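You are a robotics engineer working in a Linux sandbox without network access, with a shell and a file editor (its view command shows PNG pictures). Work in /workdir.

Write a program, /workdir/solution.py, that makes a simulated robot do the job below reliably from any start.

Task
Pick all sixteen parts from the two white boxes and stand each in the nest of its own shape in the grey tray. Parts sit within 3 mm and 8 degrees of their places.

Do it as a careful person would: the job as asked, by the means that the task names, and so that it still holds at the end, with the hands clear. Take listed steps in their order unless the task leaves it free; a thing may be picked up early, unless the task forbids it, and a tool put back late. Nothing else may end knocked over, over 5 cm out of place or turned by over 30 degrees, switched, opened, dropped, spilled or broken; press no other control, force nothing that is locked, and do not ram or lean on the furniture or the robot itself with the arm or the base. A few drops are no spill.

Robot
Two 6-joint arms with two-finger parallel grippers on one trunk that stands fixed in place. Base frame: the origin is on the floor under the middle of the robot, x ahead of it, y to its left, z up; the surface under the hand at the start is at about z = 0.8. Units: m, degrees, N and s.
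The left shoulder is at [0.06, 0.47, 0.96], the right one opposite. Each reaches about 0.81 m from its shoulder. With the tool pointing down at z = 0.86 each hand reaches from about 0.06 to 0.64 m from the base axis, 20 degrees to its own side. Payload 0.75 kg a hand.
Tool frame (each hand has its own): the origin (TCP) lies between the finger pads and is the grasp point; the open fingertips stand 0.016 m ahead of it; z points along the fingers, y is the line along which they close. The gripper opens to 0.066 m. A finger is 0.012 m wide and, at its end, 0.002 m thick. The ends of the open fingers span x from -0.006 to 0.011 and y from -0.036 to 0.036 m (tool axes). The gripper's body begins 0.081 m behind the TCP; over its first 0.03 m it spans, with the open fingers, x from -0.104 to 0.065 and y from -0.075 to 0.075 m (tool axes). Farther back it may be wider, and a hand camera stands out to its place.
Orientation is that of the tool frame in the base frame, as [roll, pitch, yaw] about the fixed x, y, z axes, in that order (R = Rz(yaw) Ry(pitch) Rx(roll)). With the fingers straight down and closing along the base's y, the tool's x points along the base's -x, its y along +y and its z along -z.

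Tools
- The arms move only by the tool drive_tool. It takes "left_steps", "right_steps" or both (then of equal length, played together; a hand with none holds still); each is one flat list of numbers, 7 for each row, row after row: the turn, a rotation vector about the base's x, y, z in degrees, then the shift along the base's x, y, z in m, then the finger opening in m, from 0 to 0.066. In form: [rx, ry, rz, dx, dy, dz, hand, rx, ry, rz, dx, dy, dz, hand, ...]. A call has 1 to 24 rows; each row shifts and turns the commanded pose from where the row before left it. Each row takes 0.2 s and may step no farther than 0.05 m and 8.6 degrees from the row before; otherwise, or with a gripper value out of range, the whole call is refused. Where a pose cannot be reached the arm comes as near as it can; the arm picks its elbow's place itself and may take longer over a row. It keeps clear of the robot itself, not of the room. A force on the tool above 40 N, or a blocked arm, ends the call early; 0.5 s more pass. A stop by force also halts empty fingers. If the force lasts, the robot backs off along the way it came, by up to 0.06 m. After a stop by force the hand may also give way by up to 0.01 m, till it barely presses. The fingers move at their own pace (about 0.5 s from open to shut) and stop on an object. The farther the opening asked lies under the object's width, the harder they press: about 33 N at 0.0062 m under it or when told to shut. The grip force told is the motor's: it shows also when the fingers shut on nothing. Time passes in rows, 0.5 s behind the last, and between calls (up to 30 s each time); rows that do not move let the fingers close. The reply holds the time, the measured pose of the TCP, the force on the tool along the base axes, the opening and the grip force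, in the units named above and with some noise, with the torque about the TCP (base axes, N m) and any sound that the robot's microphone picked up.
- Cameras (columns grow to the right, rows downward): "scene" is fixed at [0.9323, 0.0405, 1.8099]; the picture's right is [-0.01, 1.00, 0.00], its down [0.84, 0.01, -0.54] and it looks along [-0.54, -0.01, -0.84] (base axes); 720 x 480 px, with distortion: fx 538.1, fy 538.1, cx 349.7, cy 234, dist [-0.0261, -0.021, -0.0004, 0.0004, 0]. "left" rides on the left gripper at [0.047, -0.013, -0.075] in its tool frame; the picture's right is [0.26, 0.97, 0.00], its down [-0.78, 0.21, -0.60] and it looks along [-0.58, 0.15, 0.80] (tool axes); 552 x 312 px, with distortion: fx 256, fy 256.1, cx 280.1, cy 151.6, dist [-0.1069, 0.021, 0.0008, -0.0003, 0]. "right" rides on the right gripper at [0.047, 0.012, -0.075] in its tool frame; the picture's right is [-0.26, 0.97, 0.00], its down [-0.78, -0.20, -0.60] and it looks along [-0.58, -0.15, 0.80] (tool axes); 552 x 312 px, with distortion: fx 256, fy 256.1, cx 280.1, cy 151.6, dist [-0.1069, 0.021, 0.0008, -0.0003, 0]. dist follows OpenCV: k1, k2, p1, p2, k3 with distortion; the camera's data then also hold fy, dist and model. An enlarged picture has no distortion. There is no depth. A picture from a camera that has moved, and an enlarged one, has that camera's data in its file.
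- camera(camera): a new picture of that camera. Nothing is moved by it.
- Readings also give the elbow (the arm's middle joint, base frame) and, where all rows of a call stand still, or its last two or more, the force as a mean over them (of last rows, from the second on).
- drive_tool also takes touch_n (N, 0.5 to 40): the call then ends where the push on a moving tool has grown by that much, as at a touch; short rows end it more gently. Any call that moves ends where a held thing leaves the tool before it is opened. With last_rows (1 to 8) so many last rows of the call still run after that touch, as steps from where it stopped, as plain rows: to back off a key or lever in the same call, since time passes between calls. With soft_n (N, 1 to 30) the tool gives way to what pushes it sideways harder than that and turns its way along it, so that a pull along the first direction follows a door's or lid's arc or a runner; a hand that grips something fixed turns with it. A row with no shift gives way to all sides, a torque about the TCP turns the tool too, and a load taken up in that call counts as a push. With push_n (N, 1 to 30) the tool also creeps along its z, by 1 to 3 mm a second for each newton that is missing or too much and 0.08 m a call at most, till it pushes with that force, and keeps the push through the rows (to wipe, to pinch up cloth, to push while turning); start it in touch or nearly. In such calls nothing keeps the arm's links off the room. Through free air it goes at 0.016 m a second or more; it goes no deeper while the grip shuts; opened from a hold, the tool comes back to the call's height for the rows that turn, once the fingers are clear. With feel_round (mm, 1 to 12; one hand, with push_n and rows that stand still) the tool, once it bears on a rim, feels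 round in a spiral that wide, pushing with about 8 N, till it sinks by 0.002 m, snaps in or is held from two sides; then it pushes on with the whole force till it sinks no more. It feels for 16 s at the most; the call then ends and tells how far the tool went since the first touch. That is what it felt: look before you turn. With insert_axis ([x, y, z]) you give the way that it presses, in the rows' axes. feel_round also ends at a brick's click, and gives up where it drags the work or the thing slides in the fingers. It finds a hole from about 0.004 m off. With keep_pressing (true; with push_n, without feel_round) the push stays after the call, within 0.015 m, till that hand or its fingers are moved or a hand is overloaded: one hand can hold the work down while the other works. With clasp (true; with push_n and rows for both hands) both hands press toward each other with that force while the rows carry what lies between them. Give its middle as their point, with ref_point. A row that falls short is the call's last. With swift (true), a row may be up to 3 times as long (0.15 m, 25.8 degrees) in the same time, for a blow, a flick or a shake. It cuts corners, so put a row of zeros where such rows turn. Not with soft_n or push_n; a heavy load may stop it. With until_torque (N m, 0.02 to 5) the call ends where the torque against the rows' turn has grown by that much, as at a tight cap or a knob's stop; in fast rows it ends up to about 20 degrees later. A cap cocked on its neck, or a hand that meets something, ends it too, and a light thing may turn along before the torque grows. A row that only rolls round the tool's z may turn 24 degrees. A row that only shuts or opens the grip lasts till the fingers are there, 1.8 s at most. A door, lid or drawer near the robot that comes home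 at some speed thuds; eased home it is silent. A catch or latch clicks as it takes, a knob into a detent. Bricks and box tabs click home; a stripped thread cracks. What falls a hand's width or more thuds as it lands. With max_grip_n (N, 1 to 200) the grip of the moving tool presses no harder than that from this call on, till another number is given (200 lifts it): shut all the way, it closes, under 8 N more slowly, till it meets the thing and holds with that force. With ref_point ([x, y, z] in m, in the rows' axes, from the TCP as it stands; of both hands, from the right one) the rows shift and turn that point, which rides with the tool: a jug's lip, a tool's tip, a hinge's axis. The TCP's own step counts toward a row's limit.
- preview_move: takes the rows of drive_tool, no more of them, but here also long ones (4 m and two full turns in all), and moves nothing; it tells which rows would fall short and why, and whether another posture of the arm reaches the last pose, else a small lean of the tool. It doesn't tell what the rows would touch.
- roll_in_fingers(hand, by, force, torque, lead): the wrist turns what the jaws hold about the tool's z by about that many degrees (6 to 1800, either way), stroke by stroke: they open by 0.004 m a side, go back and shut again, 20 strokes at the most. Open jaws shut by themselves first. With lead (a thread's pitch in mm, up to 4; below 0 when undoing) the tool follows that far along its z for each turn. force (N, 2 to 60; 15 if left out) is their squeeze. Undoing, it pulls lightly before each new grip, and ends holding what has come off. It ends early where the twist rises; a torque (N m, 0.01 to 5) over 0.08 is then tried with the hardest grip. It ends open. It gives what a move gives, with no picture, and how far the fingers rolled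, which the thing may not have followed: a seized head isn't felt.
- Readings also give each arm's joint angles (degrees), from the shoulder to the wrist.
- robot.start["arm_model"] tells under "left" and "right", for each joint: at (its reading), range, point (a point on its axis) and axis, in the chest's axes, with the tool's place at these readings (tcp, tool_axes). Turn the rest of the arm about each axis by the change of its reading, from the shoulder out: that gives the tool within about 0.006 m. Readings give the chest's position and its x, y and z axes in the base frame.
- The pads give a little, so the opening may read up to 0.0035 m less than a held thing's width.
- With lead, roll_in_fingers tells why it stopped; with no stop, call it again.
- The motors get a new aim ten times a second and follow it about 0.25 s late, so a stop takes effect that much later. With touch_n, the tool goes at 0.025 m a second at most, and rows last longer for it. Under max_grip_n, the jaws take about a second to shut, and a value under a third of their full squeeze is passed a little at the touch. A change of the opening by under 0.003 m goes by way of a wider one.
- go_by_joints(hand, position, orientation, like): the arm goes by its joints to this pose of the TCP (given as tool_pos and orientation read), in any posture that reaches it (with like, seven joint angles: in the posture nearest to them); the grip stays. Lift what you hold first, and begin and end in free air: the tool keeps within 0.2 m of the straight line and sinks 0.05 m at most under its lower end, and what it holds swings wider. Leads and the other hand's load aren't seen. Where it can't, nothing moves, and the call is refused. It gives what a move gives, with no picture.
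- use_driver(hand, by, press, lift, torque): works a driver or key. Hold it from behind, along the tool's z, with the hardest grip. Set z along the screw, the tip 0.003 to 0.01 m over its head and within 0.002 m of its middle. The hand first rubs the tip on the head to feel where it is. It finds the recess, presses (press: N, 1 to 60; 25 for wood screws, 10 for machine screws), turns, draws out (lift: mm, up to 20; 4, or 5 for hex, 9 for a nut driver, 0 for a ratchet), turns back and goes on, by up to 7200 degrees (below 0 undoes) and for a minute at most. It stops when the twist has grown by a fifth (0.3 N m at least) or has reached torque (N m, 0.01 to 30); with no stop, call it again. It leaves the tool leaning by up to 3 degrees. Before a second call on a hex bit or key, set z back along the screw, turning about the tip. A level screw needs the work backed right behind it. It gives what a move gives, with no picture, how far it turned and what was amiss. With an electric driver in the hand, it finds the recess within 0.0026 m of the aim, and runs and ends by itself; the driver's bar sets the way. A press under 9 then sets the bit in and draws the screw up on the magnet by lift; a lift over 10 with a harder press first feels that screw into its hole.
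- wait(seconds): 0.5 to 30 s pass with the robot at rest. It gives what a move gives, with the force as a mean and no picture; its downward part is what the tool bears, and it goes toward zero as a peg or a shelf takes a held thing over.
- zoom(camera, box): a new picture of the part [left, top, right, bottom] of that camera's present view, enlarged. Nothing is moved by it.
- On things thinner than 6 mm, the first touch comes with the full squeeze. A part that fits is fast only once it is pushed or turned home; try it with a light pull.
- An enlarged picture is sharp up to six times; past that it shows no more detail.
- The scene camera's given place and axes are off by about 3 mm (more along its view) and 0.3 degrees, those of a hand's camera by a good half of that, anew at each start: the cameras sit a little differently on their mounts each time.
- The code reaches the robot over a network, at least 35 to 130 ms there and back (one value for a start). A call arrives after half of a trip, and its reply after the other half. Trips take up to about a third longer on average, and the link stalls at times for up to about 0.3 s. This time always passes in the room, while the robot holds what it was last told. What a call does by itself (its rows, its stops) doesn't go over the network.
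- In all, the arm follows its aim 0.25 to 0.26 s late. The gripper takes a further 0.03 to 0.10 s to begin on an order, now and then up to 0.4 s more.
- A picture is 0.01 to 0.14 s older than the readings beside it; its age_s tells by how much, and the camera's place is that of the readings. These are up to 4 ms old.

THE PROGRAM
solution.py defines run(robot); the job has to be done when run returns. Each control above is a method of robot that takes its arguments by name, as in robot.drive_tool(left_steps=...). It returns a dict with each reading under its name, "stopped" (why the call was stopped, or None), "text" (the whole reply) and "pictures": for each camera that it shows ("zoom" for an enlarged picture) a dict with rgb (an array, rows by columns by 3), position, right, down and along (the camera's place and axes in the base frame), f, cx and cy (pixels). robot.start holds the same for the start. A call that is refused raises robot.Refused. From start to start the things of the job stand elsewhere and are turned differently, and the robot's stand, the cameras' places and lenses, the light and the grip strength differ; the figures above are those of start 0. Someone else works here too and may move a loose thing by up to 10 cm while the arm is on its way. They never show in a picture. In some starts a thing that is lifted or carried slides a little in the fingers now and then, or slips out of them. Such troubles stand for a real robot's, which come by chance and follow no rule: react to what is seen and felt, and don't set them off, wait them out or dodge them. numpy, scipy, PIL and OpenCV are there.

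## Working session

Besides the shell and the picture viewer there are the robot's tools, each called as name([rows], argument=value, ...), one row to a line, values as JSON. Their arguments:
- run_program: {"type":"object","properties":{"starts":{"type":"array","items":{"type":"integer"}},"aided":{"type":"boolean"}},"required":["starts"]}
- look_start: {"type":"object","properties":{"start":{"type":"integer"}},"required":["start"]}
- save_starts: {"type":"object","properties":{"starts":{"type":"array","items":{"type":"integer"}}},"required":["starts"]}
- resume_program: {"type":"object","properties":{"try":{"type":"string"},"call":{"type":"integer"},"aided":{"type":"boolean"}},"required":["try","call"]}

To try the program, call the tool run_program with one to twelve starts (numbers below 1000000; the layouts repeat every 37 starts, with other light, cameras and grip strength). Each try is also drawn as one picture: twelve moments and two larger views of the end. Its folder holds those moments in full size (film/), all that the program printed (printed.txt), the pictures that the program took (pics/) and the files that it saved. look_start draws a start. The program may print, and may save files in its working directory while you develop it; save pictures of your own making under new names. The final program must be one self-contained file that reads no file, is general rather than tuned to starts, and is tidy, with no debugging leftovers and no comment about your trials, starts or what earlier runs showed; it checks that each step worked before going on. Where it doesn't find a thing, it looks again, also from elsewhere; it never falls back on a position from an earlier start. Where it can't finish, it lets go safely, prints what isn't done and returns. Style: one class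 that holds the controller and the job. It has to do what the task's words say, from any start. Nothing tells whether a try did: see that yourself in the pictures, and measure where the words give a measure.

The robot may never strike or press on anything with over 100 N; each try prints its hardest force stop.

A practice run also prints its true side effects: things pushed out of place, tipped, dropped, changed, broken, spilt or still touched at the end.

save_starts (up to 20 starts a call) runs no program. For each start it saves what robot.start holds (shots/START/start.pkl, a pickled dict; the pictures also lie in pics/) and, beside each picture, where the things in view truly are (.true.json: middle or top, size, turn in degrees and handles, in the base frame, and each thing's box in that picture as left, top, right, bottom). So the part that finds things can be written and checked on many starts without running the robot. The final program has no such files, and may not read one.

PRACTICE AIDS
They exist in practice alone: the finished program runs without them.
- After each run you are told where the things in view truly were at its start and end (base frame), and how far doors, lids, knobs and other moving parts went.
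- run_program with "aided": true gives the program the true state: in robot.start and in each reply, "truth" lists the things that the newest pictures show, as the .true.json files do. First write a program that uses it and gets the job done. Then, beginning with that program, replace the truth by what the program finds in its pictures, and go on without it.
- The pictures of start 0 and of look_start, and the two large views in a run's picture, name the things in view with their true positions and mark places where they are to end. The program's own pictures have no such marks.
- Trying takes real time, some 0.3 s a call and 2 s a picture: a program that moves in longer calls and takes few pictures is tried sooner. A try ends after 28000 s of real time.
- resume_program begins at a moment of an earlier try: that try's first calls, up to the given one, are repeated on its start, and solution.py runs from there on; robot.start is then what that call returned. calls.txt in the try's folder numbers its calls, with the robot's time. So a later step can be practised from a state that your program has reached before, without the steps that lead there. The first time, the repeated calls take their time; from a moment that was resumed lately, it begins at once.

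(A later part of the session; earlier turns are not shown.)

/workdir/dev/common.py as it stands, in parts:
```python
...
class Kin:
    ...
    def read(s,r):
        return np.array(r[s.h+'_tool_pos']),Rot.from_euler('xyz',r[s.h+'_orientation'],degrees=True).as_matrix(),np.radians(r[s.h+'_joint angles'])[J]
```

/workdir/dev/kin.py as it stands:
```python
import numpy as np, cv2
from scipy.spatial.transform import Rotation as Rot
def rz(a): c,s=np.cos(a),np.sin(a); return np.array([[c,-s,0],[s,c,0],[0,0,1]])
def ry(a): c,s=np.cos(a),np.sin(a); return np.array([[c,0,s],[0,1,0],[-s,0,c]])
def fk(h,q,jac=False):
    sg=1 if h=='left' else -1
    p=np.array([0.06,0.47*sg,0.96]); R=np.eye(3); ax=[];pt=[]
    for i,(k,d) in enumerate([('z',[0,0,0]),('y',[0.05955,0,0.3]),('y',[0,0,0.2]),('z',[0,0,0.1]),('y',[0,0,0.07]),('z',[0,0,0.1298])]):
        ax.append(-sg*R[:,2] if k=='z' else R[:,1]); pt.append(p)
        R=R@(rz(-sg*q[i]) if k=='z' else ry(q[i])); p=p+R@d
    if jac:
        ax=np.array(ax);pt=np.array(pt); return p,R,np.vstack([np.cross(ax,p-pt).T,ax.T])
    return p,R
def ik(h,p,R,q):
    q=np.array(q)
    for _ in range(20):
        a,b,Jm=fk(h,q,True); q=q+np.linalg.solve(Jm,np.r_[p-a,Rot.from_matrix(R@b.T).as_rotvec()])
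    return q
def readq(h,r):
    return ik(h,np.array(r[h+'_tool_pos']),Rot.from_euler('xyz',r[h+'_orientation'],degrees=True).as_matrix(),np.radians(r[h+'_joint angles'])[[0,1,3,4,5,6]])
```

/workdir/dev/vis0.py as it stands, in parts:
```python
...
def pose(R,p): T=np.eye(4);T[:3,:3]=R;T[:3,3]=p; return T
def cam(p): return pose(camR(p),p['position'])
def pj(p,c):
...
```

View /workdir/view/a.png

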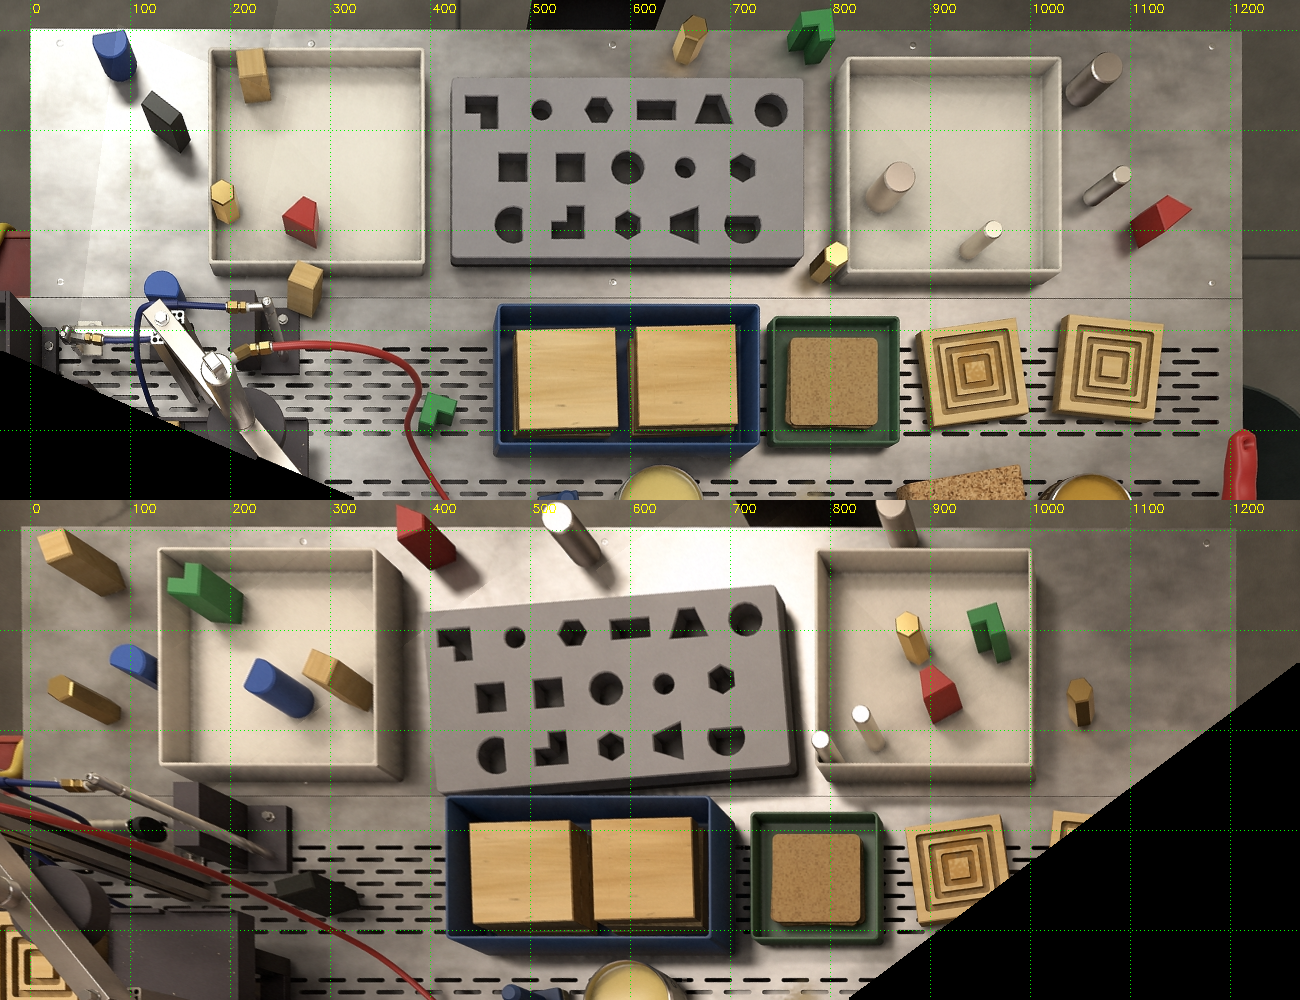

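```bash
cd /workdir
mkdir -p src; cat > src/a_geometry.py <<'E'
"""Stand sixteen parts in the nests of a tray with two soft-jointed arms.

The scene camera finds the bench, the tray and the parts by fitting their outlines to its pictures. Each arm
is calibrated against the tray with its hand camera, which then guides every grasp and every insertion.
Poses are 4 x 4 matrices; lengths are in metres unless a table says otherwise.
"""
from types import SimpleNamespace as Record

import cv2
import numpy as np
from scipy.spatial import ConvexHull
from scipy.spatial.transform import Rotation

MM = 0.001
DEG = np.pi / 180
X, Y, Z = np.eye(3)


# ---------------------------------------------------------------- poses and solids

def unit(v):
    return v / (np.linalg.norm(v, axis=-1, keepdims=True) + 1e-12)


def pose(rotation=np.eye(3), position=(0, 0, 0)):
    T = np.eye(4)
    T[:3, :3], T[:3, 3] = rotation, position
    return T


def shift(v):
    return pose(position=v)


def turn(rotvec):
    return pose(cv2.Rodrigues(np.asarray(rotvec, float))[0])


def inverse(T):
    return pose(T[:3, :3].T, -T[:3, 3] @ T[:3, :3])


def apply(T, points):
    return points @ T[:3, :3].T + T[:3, 3]


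def motion(twist, pivot):
    """The rigid motion that turns by twist[3:] about the pivot and shifts by twist[:3]."""
    return shift(pivot + twist[:3]) @ turn(twist[3:]) @ shift(-pivot)


def difference(A, B):
    """The shift and turn that take pose B to pose A."""
    return np.r_[A[:3, 3] - B[:3, 3], Rotation.from_matrix(A[:3, :3] @ B[:3, :3].T).as_rotvec()]


def tilt(T):
    """The angle between a part's axis and the vertical."""
    return np.arccos(min(1.0, abs(T[2, 2])))


def aligning(a, b):
    """The least turn that takes direction a to direction b."""
    axis = np.cross(a, b)
    return unit(axis) * np.arctan2(np.linalg.norm(axis), a @ b)


def grid(*axes):
    return np.stack(np.meshgrid(*axes, indexing="ij"), -1).reshape(-1, len(axes))


def arc(radius, angles):
    return radius * np.c_[np.cos(angles), np.sin(angles)]


def regular(radius, corners):
    return arc(radius, np.arange(corners) * 2 * np.pi / corners)


def rectangle(a, b):
    return np.array([[a, -b], [a, b], [-a, b], [-a, -b]]) / 2


def at_height(outline, z):
    return np.c_[outline, np.full(len(outline), z)]


def side_normals(outline):
    return unit(np.roll(outline, -1, 0) - outline) @ [[0, -1], [1, 0]]


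def grown(outline, by):
    after = side_normals(outline)
    before = np.roll(after, 1, 0)
    return outline + by * (after + before) / (1 + (after * before).sum(1))[:, None]


def along(a, b, step):
    """Evenly spread points inside the segment from a to b."""
    count = max(1, round(np.linalg.norm(b - a) / step))
    return a + np.outer((np.arange(count) + 0.5) / count, b - a)


def line_edges(segments, step):
    """Rows of (point, tangent) along the segments."""
    return np.array([(p, unit(b - a)) for a, b in segments for p in along(a, b, step)])


def ring(corners):
    return list(zip(corners, np.roll(corners, -1, 0)))


def solid(corners):
    """A convex body as its corners and its bounding planes."""
    return Record(corners=corners, planes=np.unique(ConvexHull(corners).equations.round(7), axis=0))


def block(low, high):
    return solid(grid(*zip(low, high)))


def rod(a, b, radius):
    section = apply(turn(aligning(Z, unit(b - a))), at_height(regular(radius * 1.08, 8), 0))
    return solid(np.vstack([a + section, b + section]))


def placed(T, bodies):
    return [Record(corners=apply(T, body.corners), planes=body.planes @ inverse(T)) for body in bodies]


def distances(points, bodies, limit):
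    """How far each point lies outside the nearest body, up to the limit."""
    result = np.full(len(points), limit)
    low, high = points.min(0) - limit, points.max(0) + limit
    for body in bodies:
        if (body.corners.max(0) > low).all() and (body.corners.min(0) < high).all():
            result = np.minimum(result, (body.planes[:, :3] @ points.T + body.planes[:, 3:]).max(0))
    return result


def hidden(points, eye, bodies, margin=0.0):
    """Which points have one of the bodies, swollen by the margin, between them and the eye."""
    result = np.zeros(len(points), bool)
    for body in bodies:
        start = (body.planes[:, :3] @ eye + body.planes[:, 3] - margin)[:, None]
        slope = body.planes[:, :3] @ (points - eye).T + 1e-12
        cut = -start / slope
        result |= np.where(slope < 0, cut, 0).max(0) < np.where(slope > 0, cut, 1).min(0, initial=1)
    return result


E
cat > src/b_things.py <<'E'
# ---------------------------------------------------------------- parts, tray and bench

BENCH_Z = 0.8
TRAY_SIZE = np.array([176, 344, 22]) * MM
TRAY_Z = BENCH_Z + TRAY_SIZE[2]
NEST_DEPTH = 16 * MM
NEST_PLAY = 1.5 * MM
BOX_SIDE, BOX_HEIGHT, BOX_WALL = 208 * MM, 26 * MM, 4 * MM
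CHAMFER = 1 * MM


def prism_edges(outline, height):
    """Rows of (point, tangent, normal of one face, normal of the other), and which of them are sharp."""
    sides = at_height(side_normals(outline), 0)
    rows, sharp = [], []

    def add(a, b, first, second, is_sharp=True):
        for point in along(a, b, 3 * MM):
            rows.append((point, unit(b - a), first, second))
            sharp.append(is_sharp)

    for end in (1, -1):
        outer = ring(at_height(outline, end * (height / 2 - CHAMFER)))
        inner = ring(at_height(grown(outline, -CHAMFER), end * height / 2))
        for side, wide, narrow in zip(sides, outer, inner):
            add(*wide, side, unit(side + end * Z))
            add(*narrow, unit(side + end * Z), end * Z)
    rise = (height / 2 - CHAMFER) * Z
    for corner, side, before in zip(at_height(outline, 0), sides, np.roll(sides, 1, 0)):
        add(corner - rise, corner + rise, side, before, side @ before < 0.9)
    return np.array(rows), np.array(sharp)


def prism(outline, height, turns, colour, pinches, mirror=X, pieces=(slice(None),)):
    """A kind of part, given in mm. A pinch is (direction in degrees, middle, width, cost of using it)."""
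    outline, height = np.array(outline) * MM, height * MM
    edges, sharp = prism_edges(outline, height)
    spins = [turn(Z * 2 * np.pi * i / turns) for i in range(turns)]
    bodies = [solid(np.vstack([at_height(outline[piece], z) for z in (-height / 2, height / 2)])) for piece in pieces]
    rim = np.vstack([outline, line_edges(ring(outline), 8 * MM)[:, 0]]) if len(outline) < 9 else outline[::2]
    return Record(outline=outline, height=height, turns=turns, colour=colour, pinches=pinches, edges=edges, sharp=sharp,
                  round=turns > 6, symmetries=np.array(spins + [s @ turn(unit(mirror) * np.pi) for s in spins]),
                  bodies=bodies, skin=np.vstack([at_height(rim, z) for z in np.linspace(-0.5, 0.5, 4) * height]))


KINDS = {
    "hex spacer": prism(regular(13, 6), 36, 6, "yellow", [(30, (0, 0), 22.5, 0), (0, (0, 0), 26, 6)]),
    "round billet": prism(regular(15, 24), 38, 24, "steel", [(0, (0, 0), 30, 0)]),
    "guide pin": prism(regular(9, 24), 42, 24, "steel", [(0, (0, 0), 18, 0)]),
    "square block": prism(rectangle(26, 26), 40, 4, "yellow", [(0, (0, 0), 26, 0)]),
    "corner stop": prism(np.array([(0, 0), (30, 0), (30, 15), (15, 15), (15, 30), (0, 30)]) - 12.5, 36, 1, "green",
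                         [(0, (2.5, -5), 30, 0), (90, (-5, 2.5), 30, 0), (135, (2.5, 2.5), 42.4, 9)],
                         mirror=X + Y, pieces=([0, 1, 2, 3], [0, 3, 4, 5])),
    "clamp wedge": prism([(13, -17), (13, 17), (-13, 7), (-13, -7)], 36, 1, "red",
                         [(0, (0, 0), 26, 0), (90, (4, 0), 31, 9)]),
    "feed cam": prism(arc(17, np.linspace(-1, 1, 17) * np.arccos(-8 / 17)), 36, 1, "blue",
                      [(0, (4.5, 0), 25, 0), (90, (0.5, 0), 34, 2)]),
    "pusher head": prism(rectangle(16, 36), 44, 2, "black", [(0, (0, 0), 16, 0), (90, (0, 0), 36, 0.5)]),
}

# Kind, place on the tray's top (mm) and turn (degrees).
NESTS = [(kind, shift((x * MM, y * MM, 0)) @ turn(Z * angle * DEG)) for kind, x, y, angle in (
    ("corner stop", -56, -140, -90), ("guide pin", -56, -84, 0), ("hex spacer", -56, -28, 90),
    ("pusher head", -56, 28, 0), ("clamp wedge", -57, 84, 0), ("round billet", -56, 140, 0),
    ("square block", 0, -112, 0), ("square block", 0, -56, 0), ("round billet", 0, 0, 0),
    ("guide pin", 0, 56, 0), ("hex spacer", 0, 112, 0),
    ("feed cam", 56, -112, -90), ("corner stop", 56, -56, 180), ("hex spacer", 56, 0, 0),
    ("clamp wedge", 56, 55, 90), ("feed cam", 56, 112, 0))]
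MOUTHS = [apply(T, at_height(grown(KINDS[kind].outline, NEST_PLAY), 0)) for kind, T in NESTS]
MOUTH_EDGES = [line_edges(ring(mouth), 3 * MM) for mouth in MOUTHS]


E
cat > src/c_vision.py <<'E'
# ---------------------------------------------------------------- pictures

DIRECTIONS = 12
RANGE = 12


def camera_pose(picture):
    axes = np.stack([picture["right"], picture["down"], picture["along"]], 1)
    return pose(Rotation.from_matrix(axes).as_matrix(), picture["position"])


def make_view(picture, camera, grey=np.ones(3)):
    """A picture with its camera's pose; grey is the tray's tint as that camera shows it."""
    rgb = picture["rgb"].astype(np.float32)
    return Record(camera=camera, f=np.array([picture["f"], picture.get("fy", picture["f"])]),
                  centre=np.array([picture["cx"], picture["cy"]]), dist=picture.get("dist"), rgb=rgb,
                  size=np.array(rgb.shape[1::-1]), soft=cv2.GaussianBlur(np.sqrt(rgb + 8), (0, 0), 0.8),
                  grey=grey, maps={})


def project(view, points):
    local = apply(inverse(view.camera), points)
    xy = local[..., :2] / np.maximum(local[..., 2:], 1e-3)
    if view.dist is not None:
        k1, k2, p1, p2, k3 = view.dist
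        xy = np.clip(xy, -3, 3)
        r = np.minimum((xy * xy).sum(-1, keepdims=True), 3)
        xy = xy * (1 + r * (k1 + r * (k2 + r * k3)) + 2 * (xy @ [p2, p1])[..., None]) + r * [p2, p1]
    return xy * view.f + view.centre


def in_picture(view, pixels, border=3):
    return ((pixels >= border) & (pixels < view.size - 1 - border)).all(-1)


def pixel_size(view, point):
    return max(apply(inverse(view.camera), point)[2], 0.02) / view.f[0]


def sample(image, pixels):
    """Interpolate an image at a two-dimensional array of pixel positions."""
    return cv2.remap(image, pixels.astype(np.float32), None, cv2.INTER_LINEAR, borderMode=cv2.BORDER_REPLICATE)


def ramp(value, zero, one):
    return np.clip((value - zero) / (one - zero), 0, 1)


def edge_maps(view):
    """The grain of a view and, for each direction, each pixel's distance to an edge with that normal."""
    if "edges" not in view.maps:
        smooth = cv2.GaussianBlur(view.soft, (0, 0), 0.6)
        bands = np.dstack([smooth.mean(2), (smooth[..., 0] - smooth[..., 2]) / 2, (smooth[..., 0] - smooth[..., 1]) / 2])
        gx, gy = (cv2.Sobel(bands, cv2.CV_32F, *order, scale=1 / 8) for order in ((1, 0), (0, 1)))
        best = np.hypot(gx, gy).argmax(2)[..., None]
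        gx, gy = (np.take_along_axis(g, best, 2)[..., 0] for g in (gx, gy))
        strength = np.hypot(gx, gy)
        grain = max(float(np.percentile(strength[strength > 1e-3], 30)), 0.015)
        thin = cv2.Canny(*((g * 1000).astype(np.int16) for g in (gx, gy)), 2000 * grain, 3500 * grain, L2gradient=True) > 0
        direction = np.arctan2(gy, gx) * DIRECTIONS / np.pi
        maps = []
        for i in range(DIRECTIONS):
            match = thin & (abs((direction - i + DIRECTIONS / 2) % DIRECTIONS - DIRECTIONS / 2) < 1.3)
            maps.append(np.minimum(cv2.distanceTransform((~match).astype(np.uint8), cv2.DIST_L2, 3), RANGE))
        view.maps["edges"] = grain, np.array(maps)
    return view.maps["edges"]


def colour_map(view, colour):
    """How well each pixel suits a colour, from 0 to 1."""
    if colour not in view.maps:
        rgb = cv2.GaussianBlur(view.rgb, (0, 0), 1.0) / view.grey + 6
        red, blue = np.log(rgb[..., 0] / rgb[..., 1]), np.log(rgb[..., 2] / rgb[..., 1])
        light = rgb.max(2) / np.percentile(rgb[::4, ::4, 1], 80)
        view.maps[colour] = {
            "red": lambda: ramp(red, 0.3, 0.6) * ramp(red + 2 * blue, -0.2, 0.1),
            "green": lambda: ramp(-red, 0.1, 0.3) * ramp(-blue, 0.05, 0.2),
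            "blue": lambda: ramp(blue - red, 0.25, 0.55) * ramp(blue, 0.1, 0.25),
            "yellow": lambda: ramp(red - blue, 0.36, 0.56) * ramp(-blue, 0.18, 0.32) * ramp(red, 0.7, 0.5),
            "black": lambda: ramp(light, 0.75, 0.5) * ramp(np.hypot(red, blue), 0.35, 0.2),
            "steel": lambda: ramp(light, 0.1, 0.25) * ramp(np.hypot(red, blue), 0.6, 0.4),
        }[colour]().astype(np.float32)
    return view.maps[colour]


def image_edges(view, T, edges):
    """World points, pixels and picture normals of model edges at a pose."""
    points = apply(T, edges[:, 0])
    pixels = project(view, points)
    tangents = project(view, apply(T, edges[:, 0] + 1e-4 * edges[:, 1])) - pixels
    return points, pixels, unit(tangents) @ [[0, 1], [-1, 0]]


def nearest_edges(view, pixels, normals, reach, signed):
    """The offset along each normal to the likeliest edge, and how far it can be trusted."""
    steps = np.arange(-reach - 1.25, reach + 1.3, 0.25)
    profile = sample(view.soft, pixels[:, None] + normals[:, None] * steps[:, None])
    slope = (profile[:, 6:] - profile[:, :-6]) / 1.5
    slope = slope.mean(2) if signed else np.sqrt((slope ** 2).mean(2))
    slope, steps = slope / edge_maps(view)[0], steps[4:-4]
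    before, middle, after = slope[:, :-2], slope[:, 1:-1], slope[:, 2:]
    peaks = np.where((middle >= before) & (middle > after) & (middle > 1.5), middle, 0)
    pick = np.arange(len(pixels)), (np.sqrt(peaks) * np.exp(-(steps / reach) ** 2)).argmax(1)
    bend = np.minimum((before + after - 2 * middle)[pick], -1e-6)
    offsets = steps[pick[1]] + 0.25 * np.clip((before - after)[pick] / (2 * bend), -0.5, 0.5)
    return offsets, ramp(peaks[pick], 1.5, 6) * in_picture(view, pixels)


def fit(view, edges_at, T, spread, reaches, prior=None, pivot=None, signed=False):
    """Move a pose until the model's edges lie on the picture's.

    spread holds the expected shift and turn (about the pivot) from the prior pose; reaches holds the search
    distance in pixels for each round. Signed edges are dark on their left and light on their right.
    """
    prior = T if prior is None else prior
    anchor = shift(apply(inverse(T), T[:3, 3] if pivot is None else pivot))
    stiffness = np.diag(1 / np.square(spread))
    for reach in reaches:
        edges = edges_at(T)
        if len(edges) < 6:
            break
        points, pixels, normals = image_edges(view, T, edges)
        offsets, trust = nearest_edges(view, pixels, normals, reach, signed)
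        centre = (T @ anchor)[:3, 3]
        pull = np.stack([((project(view, points + 1e-5 * axis) - pixels) * normals).sum(1) / 1e-5 for axis in (X, Y, Z)], 1)
        jacobian = np.hstack([pull, np.cross(points - centre, pull)])
        back = stiffness @ difference(prior @ anchor, T @ anchor)
        step = np.zeros(6)
        for scale in (0.8, 0.5, 0.35, 0.35):
            weights = trust / (1 + ((offsets - jacobian @ step) / (scale * reach)) ** 2) ** 2
            step = np.linalg.solve(jacobian.T * weights @ jacobian + stiffness, jacobian.T * weights @ offsets + back)
        T = motion(step, centre) @ T
    return T


def gather(view, image, pixels, moves, layers=0):
    """An image's values at the pixels, for each of a number of moves of them all."""
    pixels, moves = np.rint(np.clip(pixels, -9999, 9999)).astype(np.int32), np.rint(moves).astype(np.int32)
    width, height = view.size
    columns = np.clip(pixels[:, 0] + moves[:, :1], 0, width - 1)
    rows = np.clip(pixels[:, 1] + moves[:, 1:], 0, height - 1)
    return image.ravel()[(rows + layers * height) * width + columns]


def edge_support(view, pixels, normals, moves, tolerance):
    """The share of model edges that lie near picture edges of their direction, for each move."""
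    layers = np.rint(np.arctan2(normals[:, 1], normals[:, 0]) * DIRECTIONS / np.pi).astype(np.int32) % DIRECTIONS
    gaps = gather(view, edge_maps(view)[1], pixels, moves, layers)
    return np.maximum(1 - (gaps / np.float32(tolerance)) ** 2, 0).mean(1)


def visible_edges(view, shape, T, screens=()):
    """A part's edges that the camera can see, and which of them belong to its silhouette."""
    eye = apply(inverse(T), view.camera[:3, 3])
    first, second = (((eye - shape.edges[:, 0]) * shape.edges[:, i]).sum(1) > 0 for i in (2, 3))
    seen = np.flatnonzero((first != second) | (first & shape.sharp))
    if len(shape.bodies) > 1:
        seen = seen[~hidden(shape.edges[seen, 0], eye, shape.bodies, -1.05 * CHAMFER)]
    if screens:
        seen = seen[~hidden(apply(T, shape.edges[seen, 0]), view.camera[:3, 3], screens)]
    return shape.edges[seen], (first != second)[seen]


def part_scores(view, shape, T, moves, tolerance, screens=()):
    """How well a part at a pose explains the picture, from 0 to 1, for each move in pixels."""
    edges, silhouette = visible_edges(view, shape, T, screens)
    _, pixels, normals = image_edges(view, T, edges)
    shown = in_picture(view, pixels)
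    if (silhouette & shown).sum() < 12:
        return np.zeros(len(moves))
    stride = 1 if len(moves) == 1 else 2
    outline, middle = pixels[silhouette & shown][::2 * stride], project(view, T[:3, 3])
    colours = colour_map(view, shape.colour)
    inside = gather(view, colours, middle + 0.8 * (outline - middle), moves).mean(1)
    scores = np.zeros(len(moves))
    live = inside > 0.3
    if live.any():
        scores[live] = edge_support(view, pixels[shown][::stride], normals[shown][::stride], moves[live], tolerance)
        if shape.colour != "steel":
            outside = gather(view, colours, middle + 1.25 * (outline - middle), moves[live]).mean(1)
            scores[live] = 0.75 * scores[live] + 0.25 * (inside[live] - outside)
    return scores * ramp(inside, 0.1, 0.7)


def match_part(view, shape, guesses, window, spread, screens=(), keep=3, prior=None):
    """Search round each guessed pose and refine the best few: gives (score, pose) pairs, best first."""
    trials = []
    for T in guesses:
        size = pixel_size(view, T[:3, 3])
        step = max(2, round(1.2 * MM / size))
        line = np.arange(-round(window / size / step), round(window / size / step) + 1) * step
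        moves = grid(line, line)
        scores = part_scores(view, shape, T, moves, 1.6 * step, screens)
        trials.append((scores.max(), T, moves[scores.argmax()], step))
    results = []
    for score, guess, move, step in sorted(trials, key=lambda trial: -trial[0])[:keep]:
        if score < 0.3:
            break
        across = view.camera[:3, :2].T * MM
        rates = project(view, guess[:3, 3] + across) - project(view, guess[:3, 3])
        T = shift(move @ np.linalg.inv(rates) @ across) @ guess
        T = fit(view, lambda P: visible_edges(view, shape, P, screens)[0], T, spread,
                (2 * step, 1.5 * step, 1.5 * step, 2.5, 2, 2), prior)
        results.append((part_scores(view, shape, T, np.zeros((1, 2)), max(2.2, 0.7 * step), screens)[0], T))
    return sorted(results, key=lambda result: -result[0])


def top_view(view, image, low, high, z, step):
    """An image of a view redrawn as seen from above at height z; rows run along x."""
    xs, ys = np.arange(low[0], high[0], step), np.arange(low[1], high[1], step)
    return sample(image, project(view, grid(xs, ys, [z])).reshape(len(xs), len(ys), 2))


def spot_tray(view):
    """The tray's rough pose, from its pattern of nests, and the quality of that match."""
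    low, high, step, half = np.array([0.0, -0.6]), np.array([0.95, 0.6]), 2.5 * MM, 80
    light = top_view(view, np.log(view.rgb.mean(2) + 8), low, high, TRAY_Z, step)
    marks = np.minimum(abs(light - cv2.medianBlur((light * 40).astype(np.uint8), 25) / np.float32(40)), 0.4)
    best = (-1, None)
    for angle in np.arange(0, 360, 3) * DEG:
        pattern, plate = np.zeros((2, 2 * half + 1, 2 * half + 1), np.float32)
        for image, outlines in ((pattern, MOUTHS), (plate, [at_height(rectangle(*TRAY_SIZE[:2] - 12 * MM), 0)])):
            corners = [np.rint(16 * (apply(turn(Z * angle), o)[:, 1::-1] / step + half)).astype(np.int32) for o in outlines]
            cv2.fillPoly(image, corners, 1, shift=4)
        kernel = pattern / pattern.sum() - (plate - pattern) / (plate - pattern).sum()
        _, score, _, (column, row) = cv2.minMaxLoc(cv2.matchTemplate(marks, kernel, cv2.TM_CCORR))
        if score / 0.4 > best[0]:
            best = score / 0.4, shift(np.r_[low + (np.array([row, column]) + half) * step, TRAY_Z]) @ turn(Z * angle)
    return best


E
cat > dev/lib.py <<'E'
import glob,pickle,json,time
for _f in sorted(glob.glob('/workdir/src/[a-z]_*.py')): exec(compile(open(_f).read(),_f,'exec'))
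np.set_printoptions(suppress=True,linewidth=200,precision=2)
def dots(im,px,col=(0,255,0),k=1):
    for a in px:
        if abs(a).max()<5e3: cv2.circle(im,tuple(int(round(x*16)) for x in (a+.5)*k-.5),12,col,-1,cv2.LINE_AA,4)
def bgr(v,k=1): return cv2.resize(v.rgb[:,:,::-1].astype(np.uint8),None,fx=k,fy=k,interpolation=cv2.INTER_CUBIC)
def sheet(ims,n,f='/workdir/view/a.png'):
    h=max(i.shape[0] for i in ims); w=max(i.shape[1] for i in ims)
    ims=[cv2.copyMakeBorder(i,0,h-i.shape[0],0,w-i.shape[1],0) for i in ims]; ims+=[ims[0]*0]*(-len(ims)%n)
    cv2.imwrite(f,np.vstack([np.hstack(ims[i:i+n]) for i in range(0,len(ims),n)]))
def truth(i): return json.load(open(f'/workdir/shots/{i%37}/pics/000_scene.true.json'))['things']
E
cat > dev/t9.py <<'E'
from lib import *
E=np.vstack(MOUTH_EDGES); idx=np.concatenate([[i]*len(e) for i,e in enumerate(MOUTH_EDGES)])
R=[];cal={}
for s in [37,1,4,5,6,9,12,20,23,28,31,35]:
    st,o,m,full,_=pickle.load(open(f'runs/008_start{s}/out.pkl','rb'))
    p=full['pictures']['scene']; C=camera_pose(p); v=make_view(p,C); t=time.time(); sc,T=spot_tray(v); t=time.time()-t
    T=fit(v,lambda T:E,T,[.01,.01,.005,.005,.005,.05],(3,2,2),signed=True)
    Ts=[]
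    for c,z in o[2:4]:
        v=make_view(z['pictures']['zoom'],C); T1=fit(v,lambda T:E,T,[.01,.01,.01,.01,.01,.05],(6,4,3,2,2),signed=True); Ts.append(T1)
        P,px,n=image_edges(v,T1,E); off,tr=nearest_edges(v,px,n,3,True); N=np.cross(E[:,1],Z)@T1[:3,:3].T
        R.append(np.where(tr>.9,off/((project(v,P+N*1e-3)-px)*n).sum(1),np.nan))
    T=motion(difference(Ts[1],Ts[0])/2,Ts[0][:3,3])@Ts[0]
    print(s,round(sc,2),round(t,1),(T[:3,3]-truth(s)[0]['centre']-[0,0,.011])*1e3,T[2,:2]/DEG,difference(*Ts)*([1e3]*3+[57]*3))
    flat=shift(np.r_[truth(s)[0]['centre'][:2],TRAY_Z])@turn(Z*np.arctan2(T[1,0],T[0,0])); cal[s]=(flat@inverse(T)@C,flat)
pickle.dump(cal,open('dev/scenecal.pkl','wb'))
R=np.nanmedian(R,0)
for i in range(16):
    k=idx==i; N=np.cross(E[k,1],Z); x=np.linalg.lstsq(np.c_[N[:,:2],np.ones(k.sum())],R[k],rcond=None)[0]
    print(NESTS[i][0],x,[(int(a),round(float(np.mean(R[k][np.round(np.arctan2(N[:,1],N[:,0])/DEG)==a])),2)) for a in np.unique(np.round(np.arctan2(N[:,1],N[:,0])/DEG))] if len(MOUTHS[i])<9 else np.abs(R[k]).max().round(2))
E
python3 dev/t9.py
```

```text
37 0.76 0.2 [ 1.62 -4.98 -2.66] [ 0.23 -0.02] [ 0.54 -0.13  1.08 -0.14 -0.05  0.1 ]
1 0.77 0.2 [ 5.12 -9.03 -5.51] [ 0.24 -0.08] [-0.72 -1.33 -1.61  0.4   0.19  0.07]
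4 0.75 0.2 [-0.61  6.56 -3.04] [0.28 0.15] [ 0.42 -0.52  0.91 -0.03 -0.1   0.01]
5 0.78 0.2 [ -5.37  -6.66 -15.07] [0.1 0.1] [-0.18 -1.61 -1.91  0.07 -0.03  0.15]
6 0.71 0.2 [-4.56 -9.06 -0.84] [ 0.   -0.35] [-0.26 -0.11 -0.14  0.01  0.16 -0.04]
9 0.7 0.2 [-3.92 -0.83 -5.22] [-0.16  0.01] [-0.19 -0.2  -0.03  0.07 -0.05 -0.17]
12 0.78 0.2 [  1.19  -2.2  -12.11] [-0.38 -0.14] [ 0.35  0.04  0.35  0.23 -0.05 -0.23]
20 0.74 0.2 [-0.09 -4.54 -5.18] [ 0.31 -0.1 ] [ 0.03 -0.06 -0.01 -0.   -0.06 -0.08]
23 0.72 0.2 [-5.99  4.74 -7.05] [0.52 0.14] [-4.25 -0.71 -5.54  0.23  0.47 -0.04]
28 0.77 0.2 [-0.9  -0.53  1.21] [ 0.28 -0.01] [-0.67 -0.44 -0.39 -0.06  0.05  0.01]
31 0.7 0.2 [-0.34  4.9  -8.54] [-0.08 -0.04] [ 0.81 -0.83  1.29  0.   -0.02  0.07]
35 0.8 0.2 [-3.79 -5.99 -6.31] [-0.02 -0.29] [ 0.23 -2.82 -3.34  0.45 -0.1   0.25]
corner stop [-0.53 -0.62 -0.6 ] [(-90, 0.04), (0, -1.15), (90, -1.2), (180, -0.09)]
guide pin [-0.42 -0.24 -0.57] 1.09
hex spacer [-0.27  0.05 -0.66] [(-120, -0.5), (-60, -0.93), (0, -0.88), (60, -0.74), (120, -0.5), (180, -0.41)]
pusher head [-0.14  0.32 -0.26] [(-90, -0.83), (0, -0.29), (90, -0.19), (180, -0.01)]
clamp wedge [-0.08  0.41 -0.52] [(-111, -0.84), (0, -0.62), (111, -0.07), (180, -0.55)]
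round billet [-0.03  0.66 -0.4 ] 1.16
square block [ 0.05 -0.55 -0.59] [(-90, -0.04), (0, -0.54), (90, -1.15), (180, -0.64)]
square block [ 0.17 -0.22 -0.58] [(-90, -0.36), (0, -0.43), (90, -0.8), (180, -0.76)]
round billet [ 0.24  0.1  -0.39] 0.74
guide pin [ 0.32  0.35 -0.54] 0.98
hex spacer [ 0.38  0.53 -0.64] [(-150, -1.15), (-90, -1.2), (-30, -0.64), (30, 0.01), (90, -0.1), (150, -0.79)]
feed cam [ 0.46 -0.68 -0.61] 1.37
corner stop [ 0.59 -0.3  -0.59] [(-90, -0.29), (0, -0.0), (90, -0.88), (180, -1.18)]
hex spacer [ 0.65  0.03 -0.61] [(-150, -1.1), (-90, -0.66), (-30, -0.12), (30, 0.06), (90, -0.6), (150, -1.23)]
clamp wedge [ 0.66  0.26 -0.53] [(-159, -1.23), (-90, -0.83), (-21, 0.0), (90, -0.27)]
feed cam [ 0.79  0.49 -0.64] 1.54
```

```bash
cd /workdir; python3 - <<'E'
import re
s=open('src/c_vision.py').read()
s=s.replace('''    slope = (profile[:, 6:] - profile[:, :-6]) / 1.5
    slope = slope.mean(2) if signed else np.sqrt((slope ** 2).mean(2))
''','''    if signed:
        profile = profile * (profile / profile.max(1, keepdims=True)) ** 3 / 4
    slope = (profile[:, 6:] - profile[:, :-6]) / 1.5
    slope = slope.mean(2) if signed else np.sqrt((slope ** 2).mean(2))
''')
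open('src/c_vision.py','w').write(s)
E
sed -i 's/NEST_PLAY = 1.5/NEST_PLAY = 1.2/' src/b_things.py; python3 dev/t9.py | cut -c1-150; cat > dev/t10.py <<'E'
from lib import *
E=np.vstack(MOUTH_EDGES); idx=np.concatenate([[i]*len(e) for i,e in enumerate(MOUTH_EDGES)])
o=pickle.load(open('runs/004_start0/out.pkl','rb'))
p=o[1]['pictures']['zoom']; v=make_view(p,camera_pose(p))
T=fit(v,lambda T:E,shift([.414,-.042,.822]),[.01,.01,.01,.01,.01,.05],(8,6,4,3,2,2),signed=True)
def prof(a,b,w):
    pts=np.array([apply(T,np.linspace(a,b,25)/1e3+np.array(w)*k/1e3) for k in range(-6,7)]); return sample(v.rgb,project(v,pts)).mean((0,2)).round().astype(int)
print(prof([-17,-56,0],[-11,-56,0],Y)); print(prof([17,-56,0],[11,-56,0],Y)); print(prof([0,-73,0],[0,-67,0],X)); print(prof([0,-39,0],[0,-45,0],X)); print(prof([-14.25,-56,0],[-14.25,-56,-24],Y))
E
python3 dev/t10.py
```

```text
37 0.77 0.2 [ 4.5  -6.2   2.24] [-0.07 -0.25] [ 0.03 -0.07  0.26 -0.02  0.03  0.01]
1 0.79 0.2 [ 6.88 -3.36 -1.32] [0.13 0.03] [-0.46 -1.43 -1.38 -0.04  0.02  0.03]
4 0.77 0.2 [2.38 2.21 2.59] [ 0.08 -0.02] [ 0.09 -0.26  0.35 -0.04 -0.02  0.01]
5 0.8 0.2 [-4.51 -0.41 -6.58] [0.01 0.24] [-0.05 -0.82 -1.55 -0.07  0.05 -0.03]
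6 0.72 0.2 [-2.54 -6.8   1.85] [-0.66 -0.06] [-0.41 -0.4  -0.81 -0.11  0.09 -0.01]
9 0.72 0.2 [-0.42 -2.72 -0.42] [-0.07  0.07] [ 0.01 -0.1   0.16 -0.02  0.02  0.02]
12 0.79 0.2 [ 5.3   2.71 -3.48] [ 0.18 -0.16] [-0.11 -0.19 -0.24 -0.04  0.24 -0.03]
20 0.76 0.2 [ 2.77 -5.87  0.64] [-0.02 -0.36] [ 0.16 -0.13  0.17 -0.04  0.02  0.01]
23 0.74 0.2 [-3.55  5.67 -4.2 ] [0.1  0.15] [-0.09  0.07 -0.08 -0.05 -0.01  0.03]
28 0.79 0.2 [0.8  1.33 2.46] [-0.07  0.13] [-0.51 -0.36 -0.59 -0.02 -0.02  0.02]
31 0.72 0.2 [ 2.98  0.87 -3.77] [-0.27 -0.19] [ 0.06 -0.19  0.39 -0.02  0.03  0.03]
35 0.82 0.2 [-3.95  0.35 -0.27] [ 0.1  -0.35] [ 0.11 -1.64 -1.97 -0.57  0.09 -0.12]
corner stop [0.04 0.05 0.03] [(-90, 0.0), (0, 0.05), (90, 0.11), (180, -0.03)]
guide pin [0.06 0.03 0.17] 0.3
hex spacer [ 0.04 -0.01  0.05] [(-120, 0.12), (-60, 0.03), (0, 0.08), (60, 0.13), (120, -0.01), (180, -0.02)]
pusher head [ 0.05 -0.02  0.39] [(-90, 0.09), (0, 0.59), (90, 0.05), (180, 0.5)]
clamp wedge [ 0.03 -0.09  0.09] [(-111, 0.19), (0, 0.12), (111, 0.01), (180, 0.0)]
round billet [ 0.12 -0.02  0.27] 0.51
square block [0.01 0.02 0.05] [(-90, 0.05), (0, 0.05), (90, 0.09), (180, 0.03)]
square block [ 0.01 -0.    0.05] [(-90, 0.07), (0, 0.05), (90, 0.06), (180, 0.02)]
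round billet [ 0.   -0.03  0.24] 0.43
guide pin [ 0.   -0.02  0.16] 0.27
hex spacer [ 0.01 -0.04  0.09] [(-150, 0.2), (-90, 0.1), (-30, 0.04), (30, 0.18), (90, 0.04), (150, -0.03)]
feed cam [-0.07  0.01  0.03] 0.21
corner stop [-0.04 -0.03  0.06] [(-90, 0.11), (0, 0.0), (90, 0.05), (180, 0.09)]
hex spacer [-0.04 -0.04  0.04] [(-150, 0.2), (-90, 0.03), (-30, -0.01), (30, 0.04), (90, -0.02), (150, -0.02)]
clamp wedge [-0.11 -0.05  0.07] [(-159, 0.21), (-90, 0.06), (-21, 0.01), (90, 0.01)]
feed cam [-0.08 -0.02  0.03] 0.36
[119 120 120 120 119 120 121 121 123 123 113  97  79  77  78  80  71  57  39  31  28  29  30  29  29]
[118 118 118 118 119 119 120 117 109  92  71  52  46  45  46  47  47  47  47  47  48  48  48  47  47]
[121 120 120 120 120 120 120 120 121 122 119 105  85  75  76  74  56  35  24  23  25  24  23  19  13]
[116 116 117 117 117 116 109 101  97  89  67  42  27  26  27  28  28  29  29  29  29  29  29  29  30]
[97 77 79 50 29 30 29 28 28 28 27 28 28 28 26 24 20 21 23 24 23 24 26 28 27]
```

```bash
cd /workdir; sed -i 's/NEST_PLAY = 1.2 /NEST_PLAY = 1.25 /; s/rectangle(16, 36)/rectangle(17, 36)/' src/b_things.py
cat >> src/b_things.py <<'E'
def box_bodies():
    half = BOX_SIDE / 2
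    wall = block((half - BOX_WALL, -half, 0), (half, half, BOX_HEIGHT))
    return [placed(turn(Z * i * np.pi / 2), [wall])[0] for i in range(4)]


def bench_bodies():
    """The machine and the stock on the bench, measured from the bench's near right corner."""
    blocks = [((278, 200, 0), (343, 268, 6)), ((278, 202, 0), (336, 229, 42)),  # stop block on its plate
              ((405, 40, 0), (560, 280, 58)), ((295, -200, 0), (560, 30, 110)),  # press bed, magazine
              ((290, 458, 0), (432, 722, 42)), ((294, 730, 0), (424, 866, 22)),  # blanks, cork
              ((290, 880, 0), (400, 1135, 10)), ((560, 150, 0), (720, 900, 100))]  # coasters, valves
    rods = [(6, [(329, 252, 0), (329, 252, 138)]),  # stop cylinder
            (12, [(318, 30, 29), (317, 163, 29)]),  # pusher cylinder
            (19, [(360, 169, 0), (360, 169, 170)]), (19, [(522, 303, 0), (522, 303, 170)]),  # press posts
            (15, [(346, 160, 160), (534, 312, 160)]), (16, [(439, 236, 170), (439, 236, 296)]),  # press beam, ram
            (42, [(439, 236, 110), (439, 236, 135)]), (25, [(297, -30, 0), (297, -30, 800)]),  # press plate, guard post
            (5, [(329, 252, 130), (331, 175, 130), (332, 144, 116), (345, 125, 92), (376, 127, 58), (390, 126, 10)]),
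            (5, [(324, 45, 55), (330, 102, 56), (332, 130, 78), (332, 150, 118)]),  # blue hoses
            (5, [(435, 245, 277), (421, 302, 272), (419, 340, 259), (419, 361, 240), (420, 377, 205),
                 (420, 374, 110), (431, 378, 58), (463, 405, 12), (530, 460, 6)])]  # red hose
    return ([block(*np.array(corners) * MM) for corners in blocks]
            + [rod(np.array(a) * MM, np.array(b) * MM, radius * MM) for radius, path in rods for a, b in zip(path, path[1:])])


BENCH_SIZE = np.array([720, 1210]) * MM
BENCH_BODIES = bench_bodies()
BENCH_EDGES = line_edges(np.array([((0, 0, 0), (0, 1210, 0)), ((268, 0, 0), (268, 1210, 0))]) * MM, 16 * MM)
BENCH_EDGES = np.vstack([BENCH_EDGES, line_edges(np.array([
    ((0, 0, 0), (268, 0, 0)), ((0, 1210, 0), (268, 1210, 0)), ((290, 458, 42), (432, 458, 42)),
    ((278, 268, 6), (343, 268, 6)), *ring(np.array([(278, 202, 42), (278, 229, 42), (336, 229, 42), (336, 202, 42)]))]) * MM, 6 * MM)])
BOX_BODIES = box_bodies()
BOX_EDGES = line_edges([side for width in (BOX_SIDE, BOX_SIDE - 2 * BOX_WALL)
                        for side in ring(at_height(rectangle(width, width), BOX_HEIGHT))], 10 * MM)


E
cat > dev/t11.py <<'E'
from lib import *
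from scipy.optimize import least_squares
E=np.vstack(MOUTH_EDGES)
cal=pickle.load(open('dev/scenecal.pkl','rb')); cor=pickle.load(open('dev/corners.pkl','rb'))
ims=[];ims2=[]
def lines(im,v,bodies,k):
    for b in bodies:
        px=project(v,b.corners)*k; cv2.polylines(im,[cv2.convexHull((px*16).astype(np.int32))],True,(0,255,0),1,cv2.LINE_AA,4)
for s in [37,4,6,35]:
    st,o,m,full,_=pickle.load(open(f'runs/008_start{s}/out.pkl','rb'))
    C,T=cal[s]; B=shift(np.r_[np.round((cor[s][:2]-[.26,-.632])/.05)*.05+[.26,-.632],.8])
    v=make_view(m['pictures']['zoom'],C)
    B1=fit(v,lambda T:BENCH_EDGES,B,[.01,.01,1e-5,1e-5,1e-5,.003],(6,4,3,2,2)); print(s,(B1-B)[:3,3]*1e3,B1[1,0]/DEG)
    im=(255*(bgr(v,2)/255.)**.7).astype(np.uint8); lines(im,v,placed(B1,BENCH_BODIES)+placed(B1@shift([.140,.277,0]),BOX_BODIES),2)
    c=(project(v,apply(B1,np.array([.27,.24,.04])))*2).astype(int); c=np.clip(c,[350,260],[1090,700]); ims.append(im[c[1]-260:c[1]+260,c[0]-350:c[0]+350])
sheet(ims,2)
E
python3 dev/t11.py
```

```text
37 [0.62 2.21 0.  ] 0.034963425144176684
4 [-1.22  1.93  0.  ] -0.10852696487008612
6 [1.   1.61 0.  ] 0.023444947799288855
35 [-3.13  4.19 -0.  ] -0.34307918468177584
```

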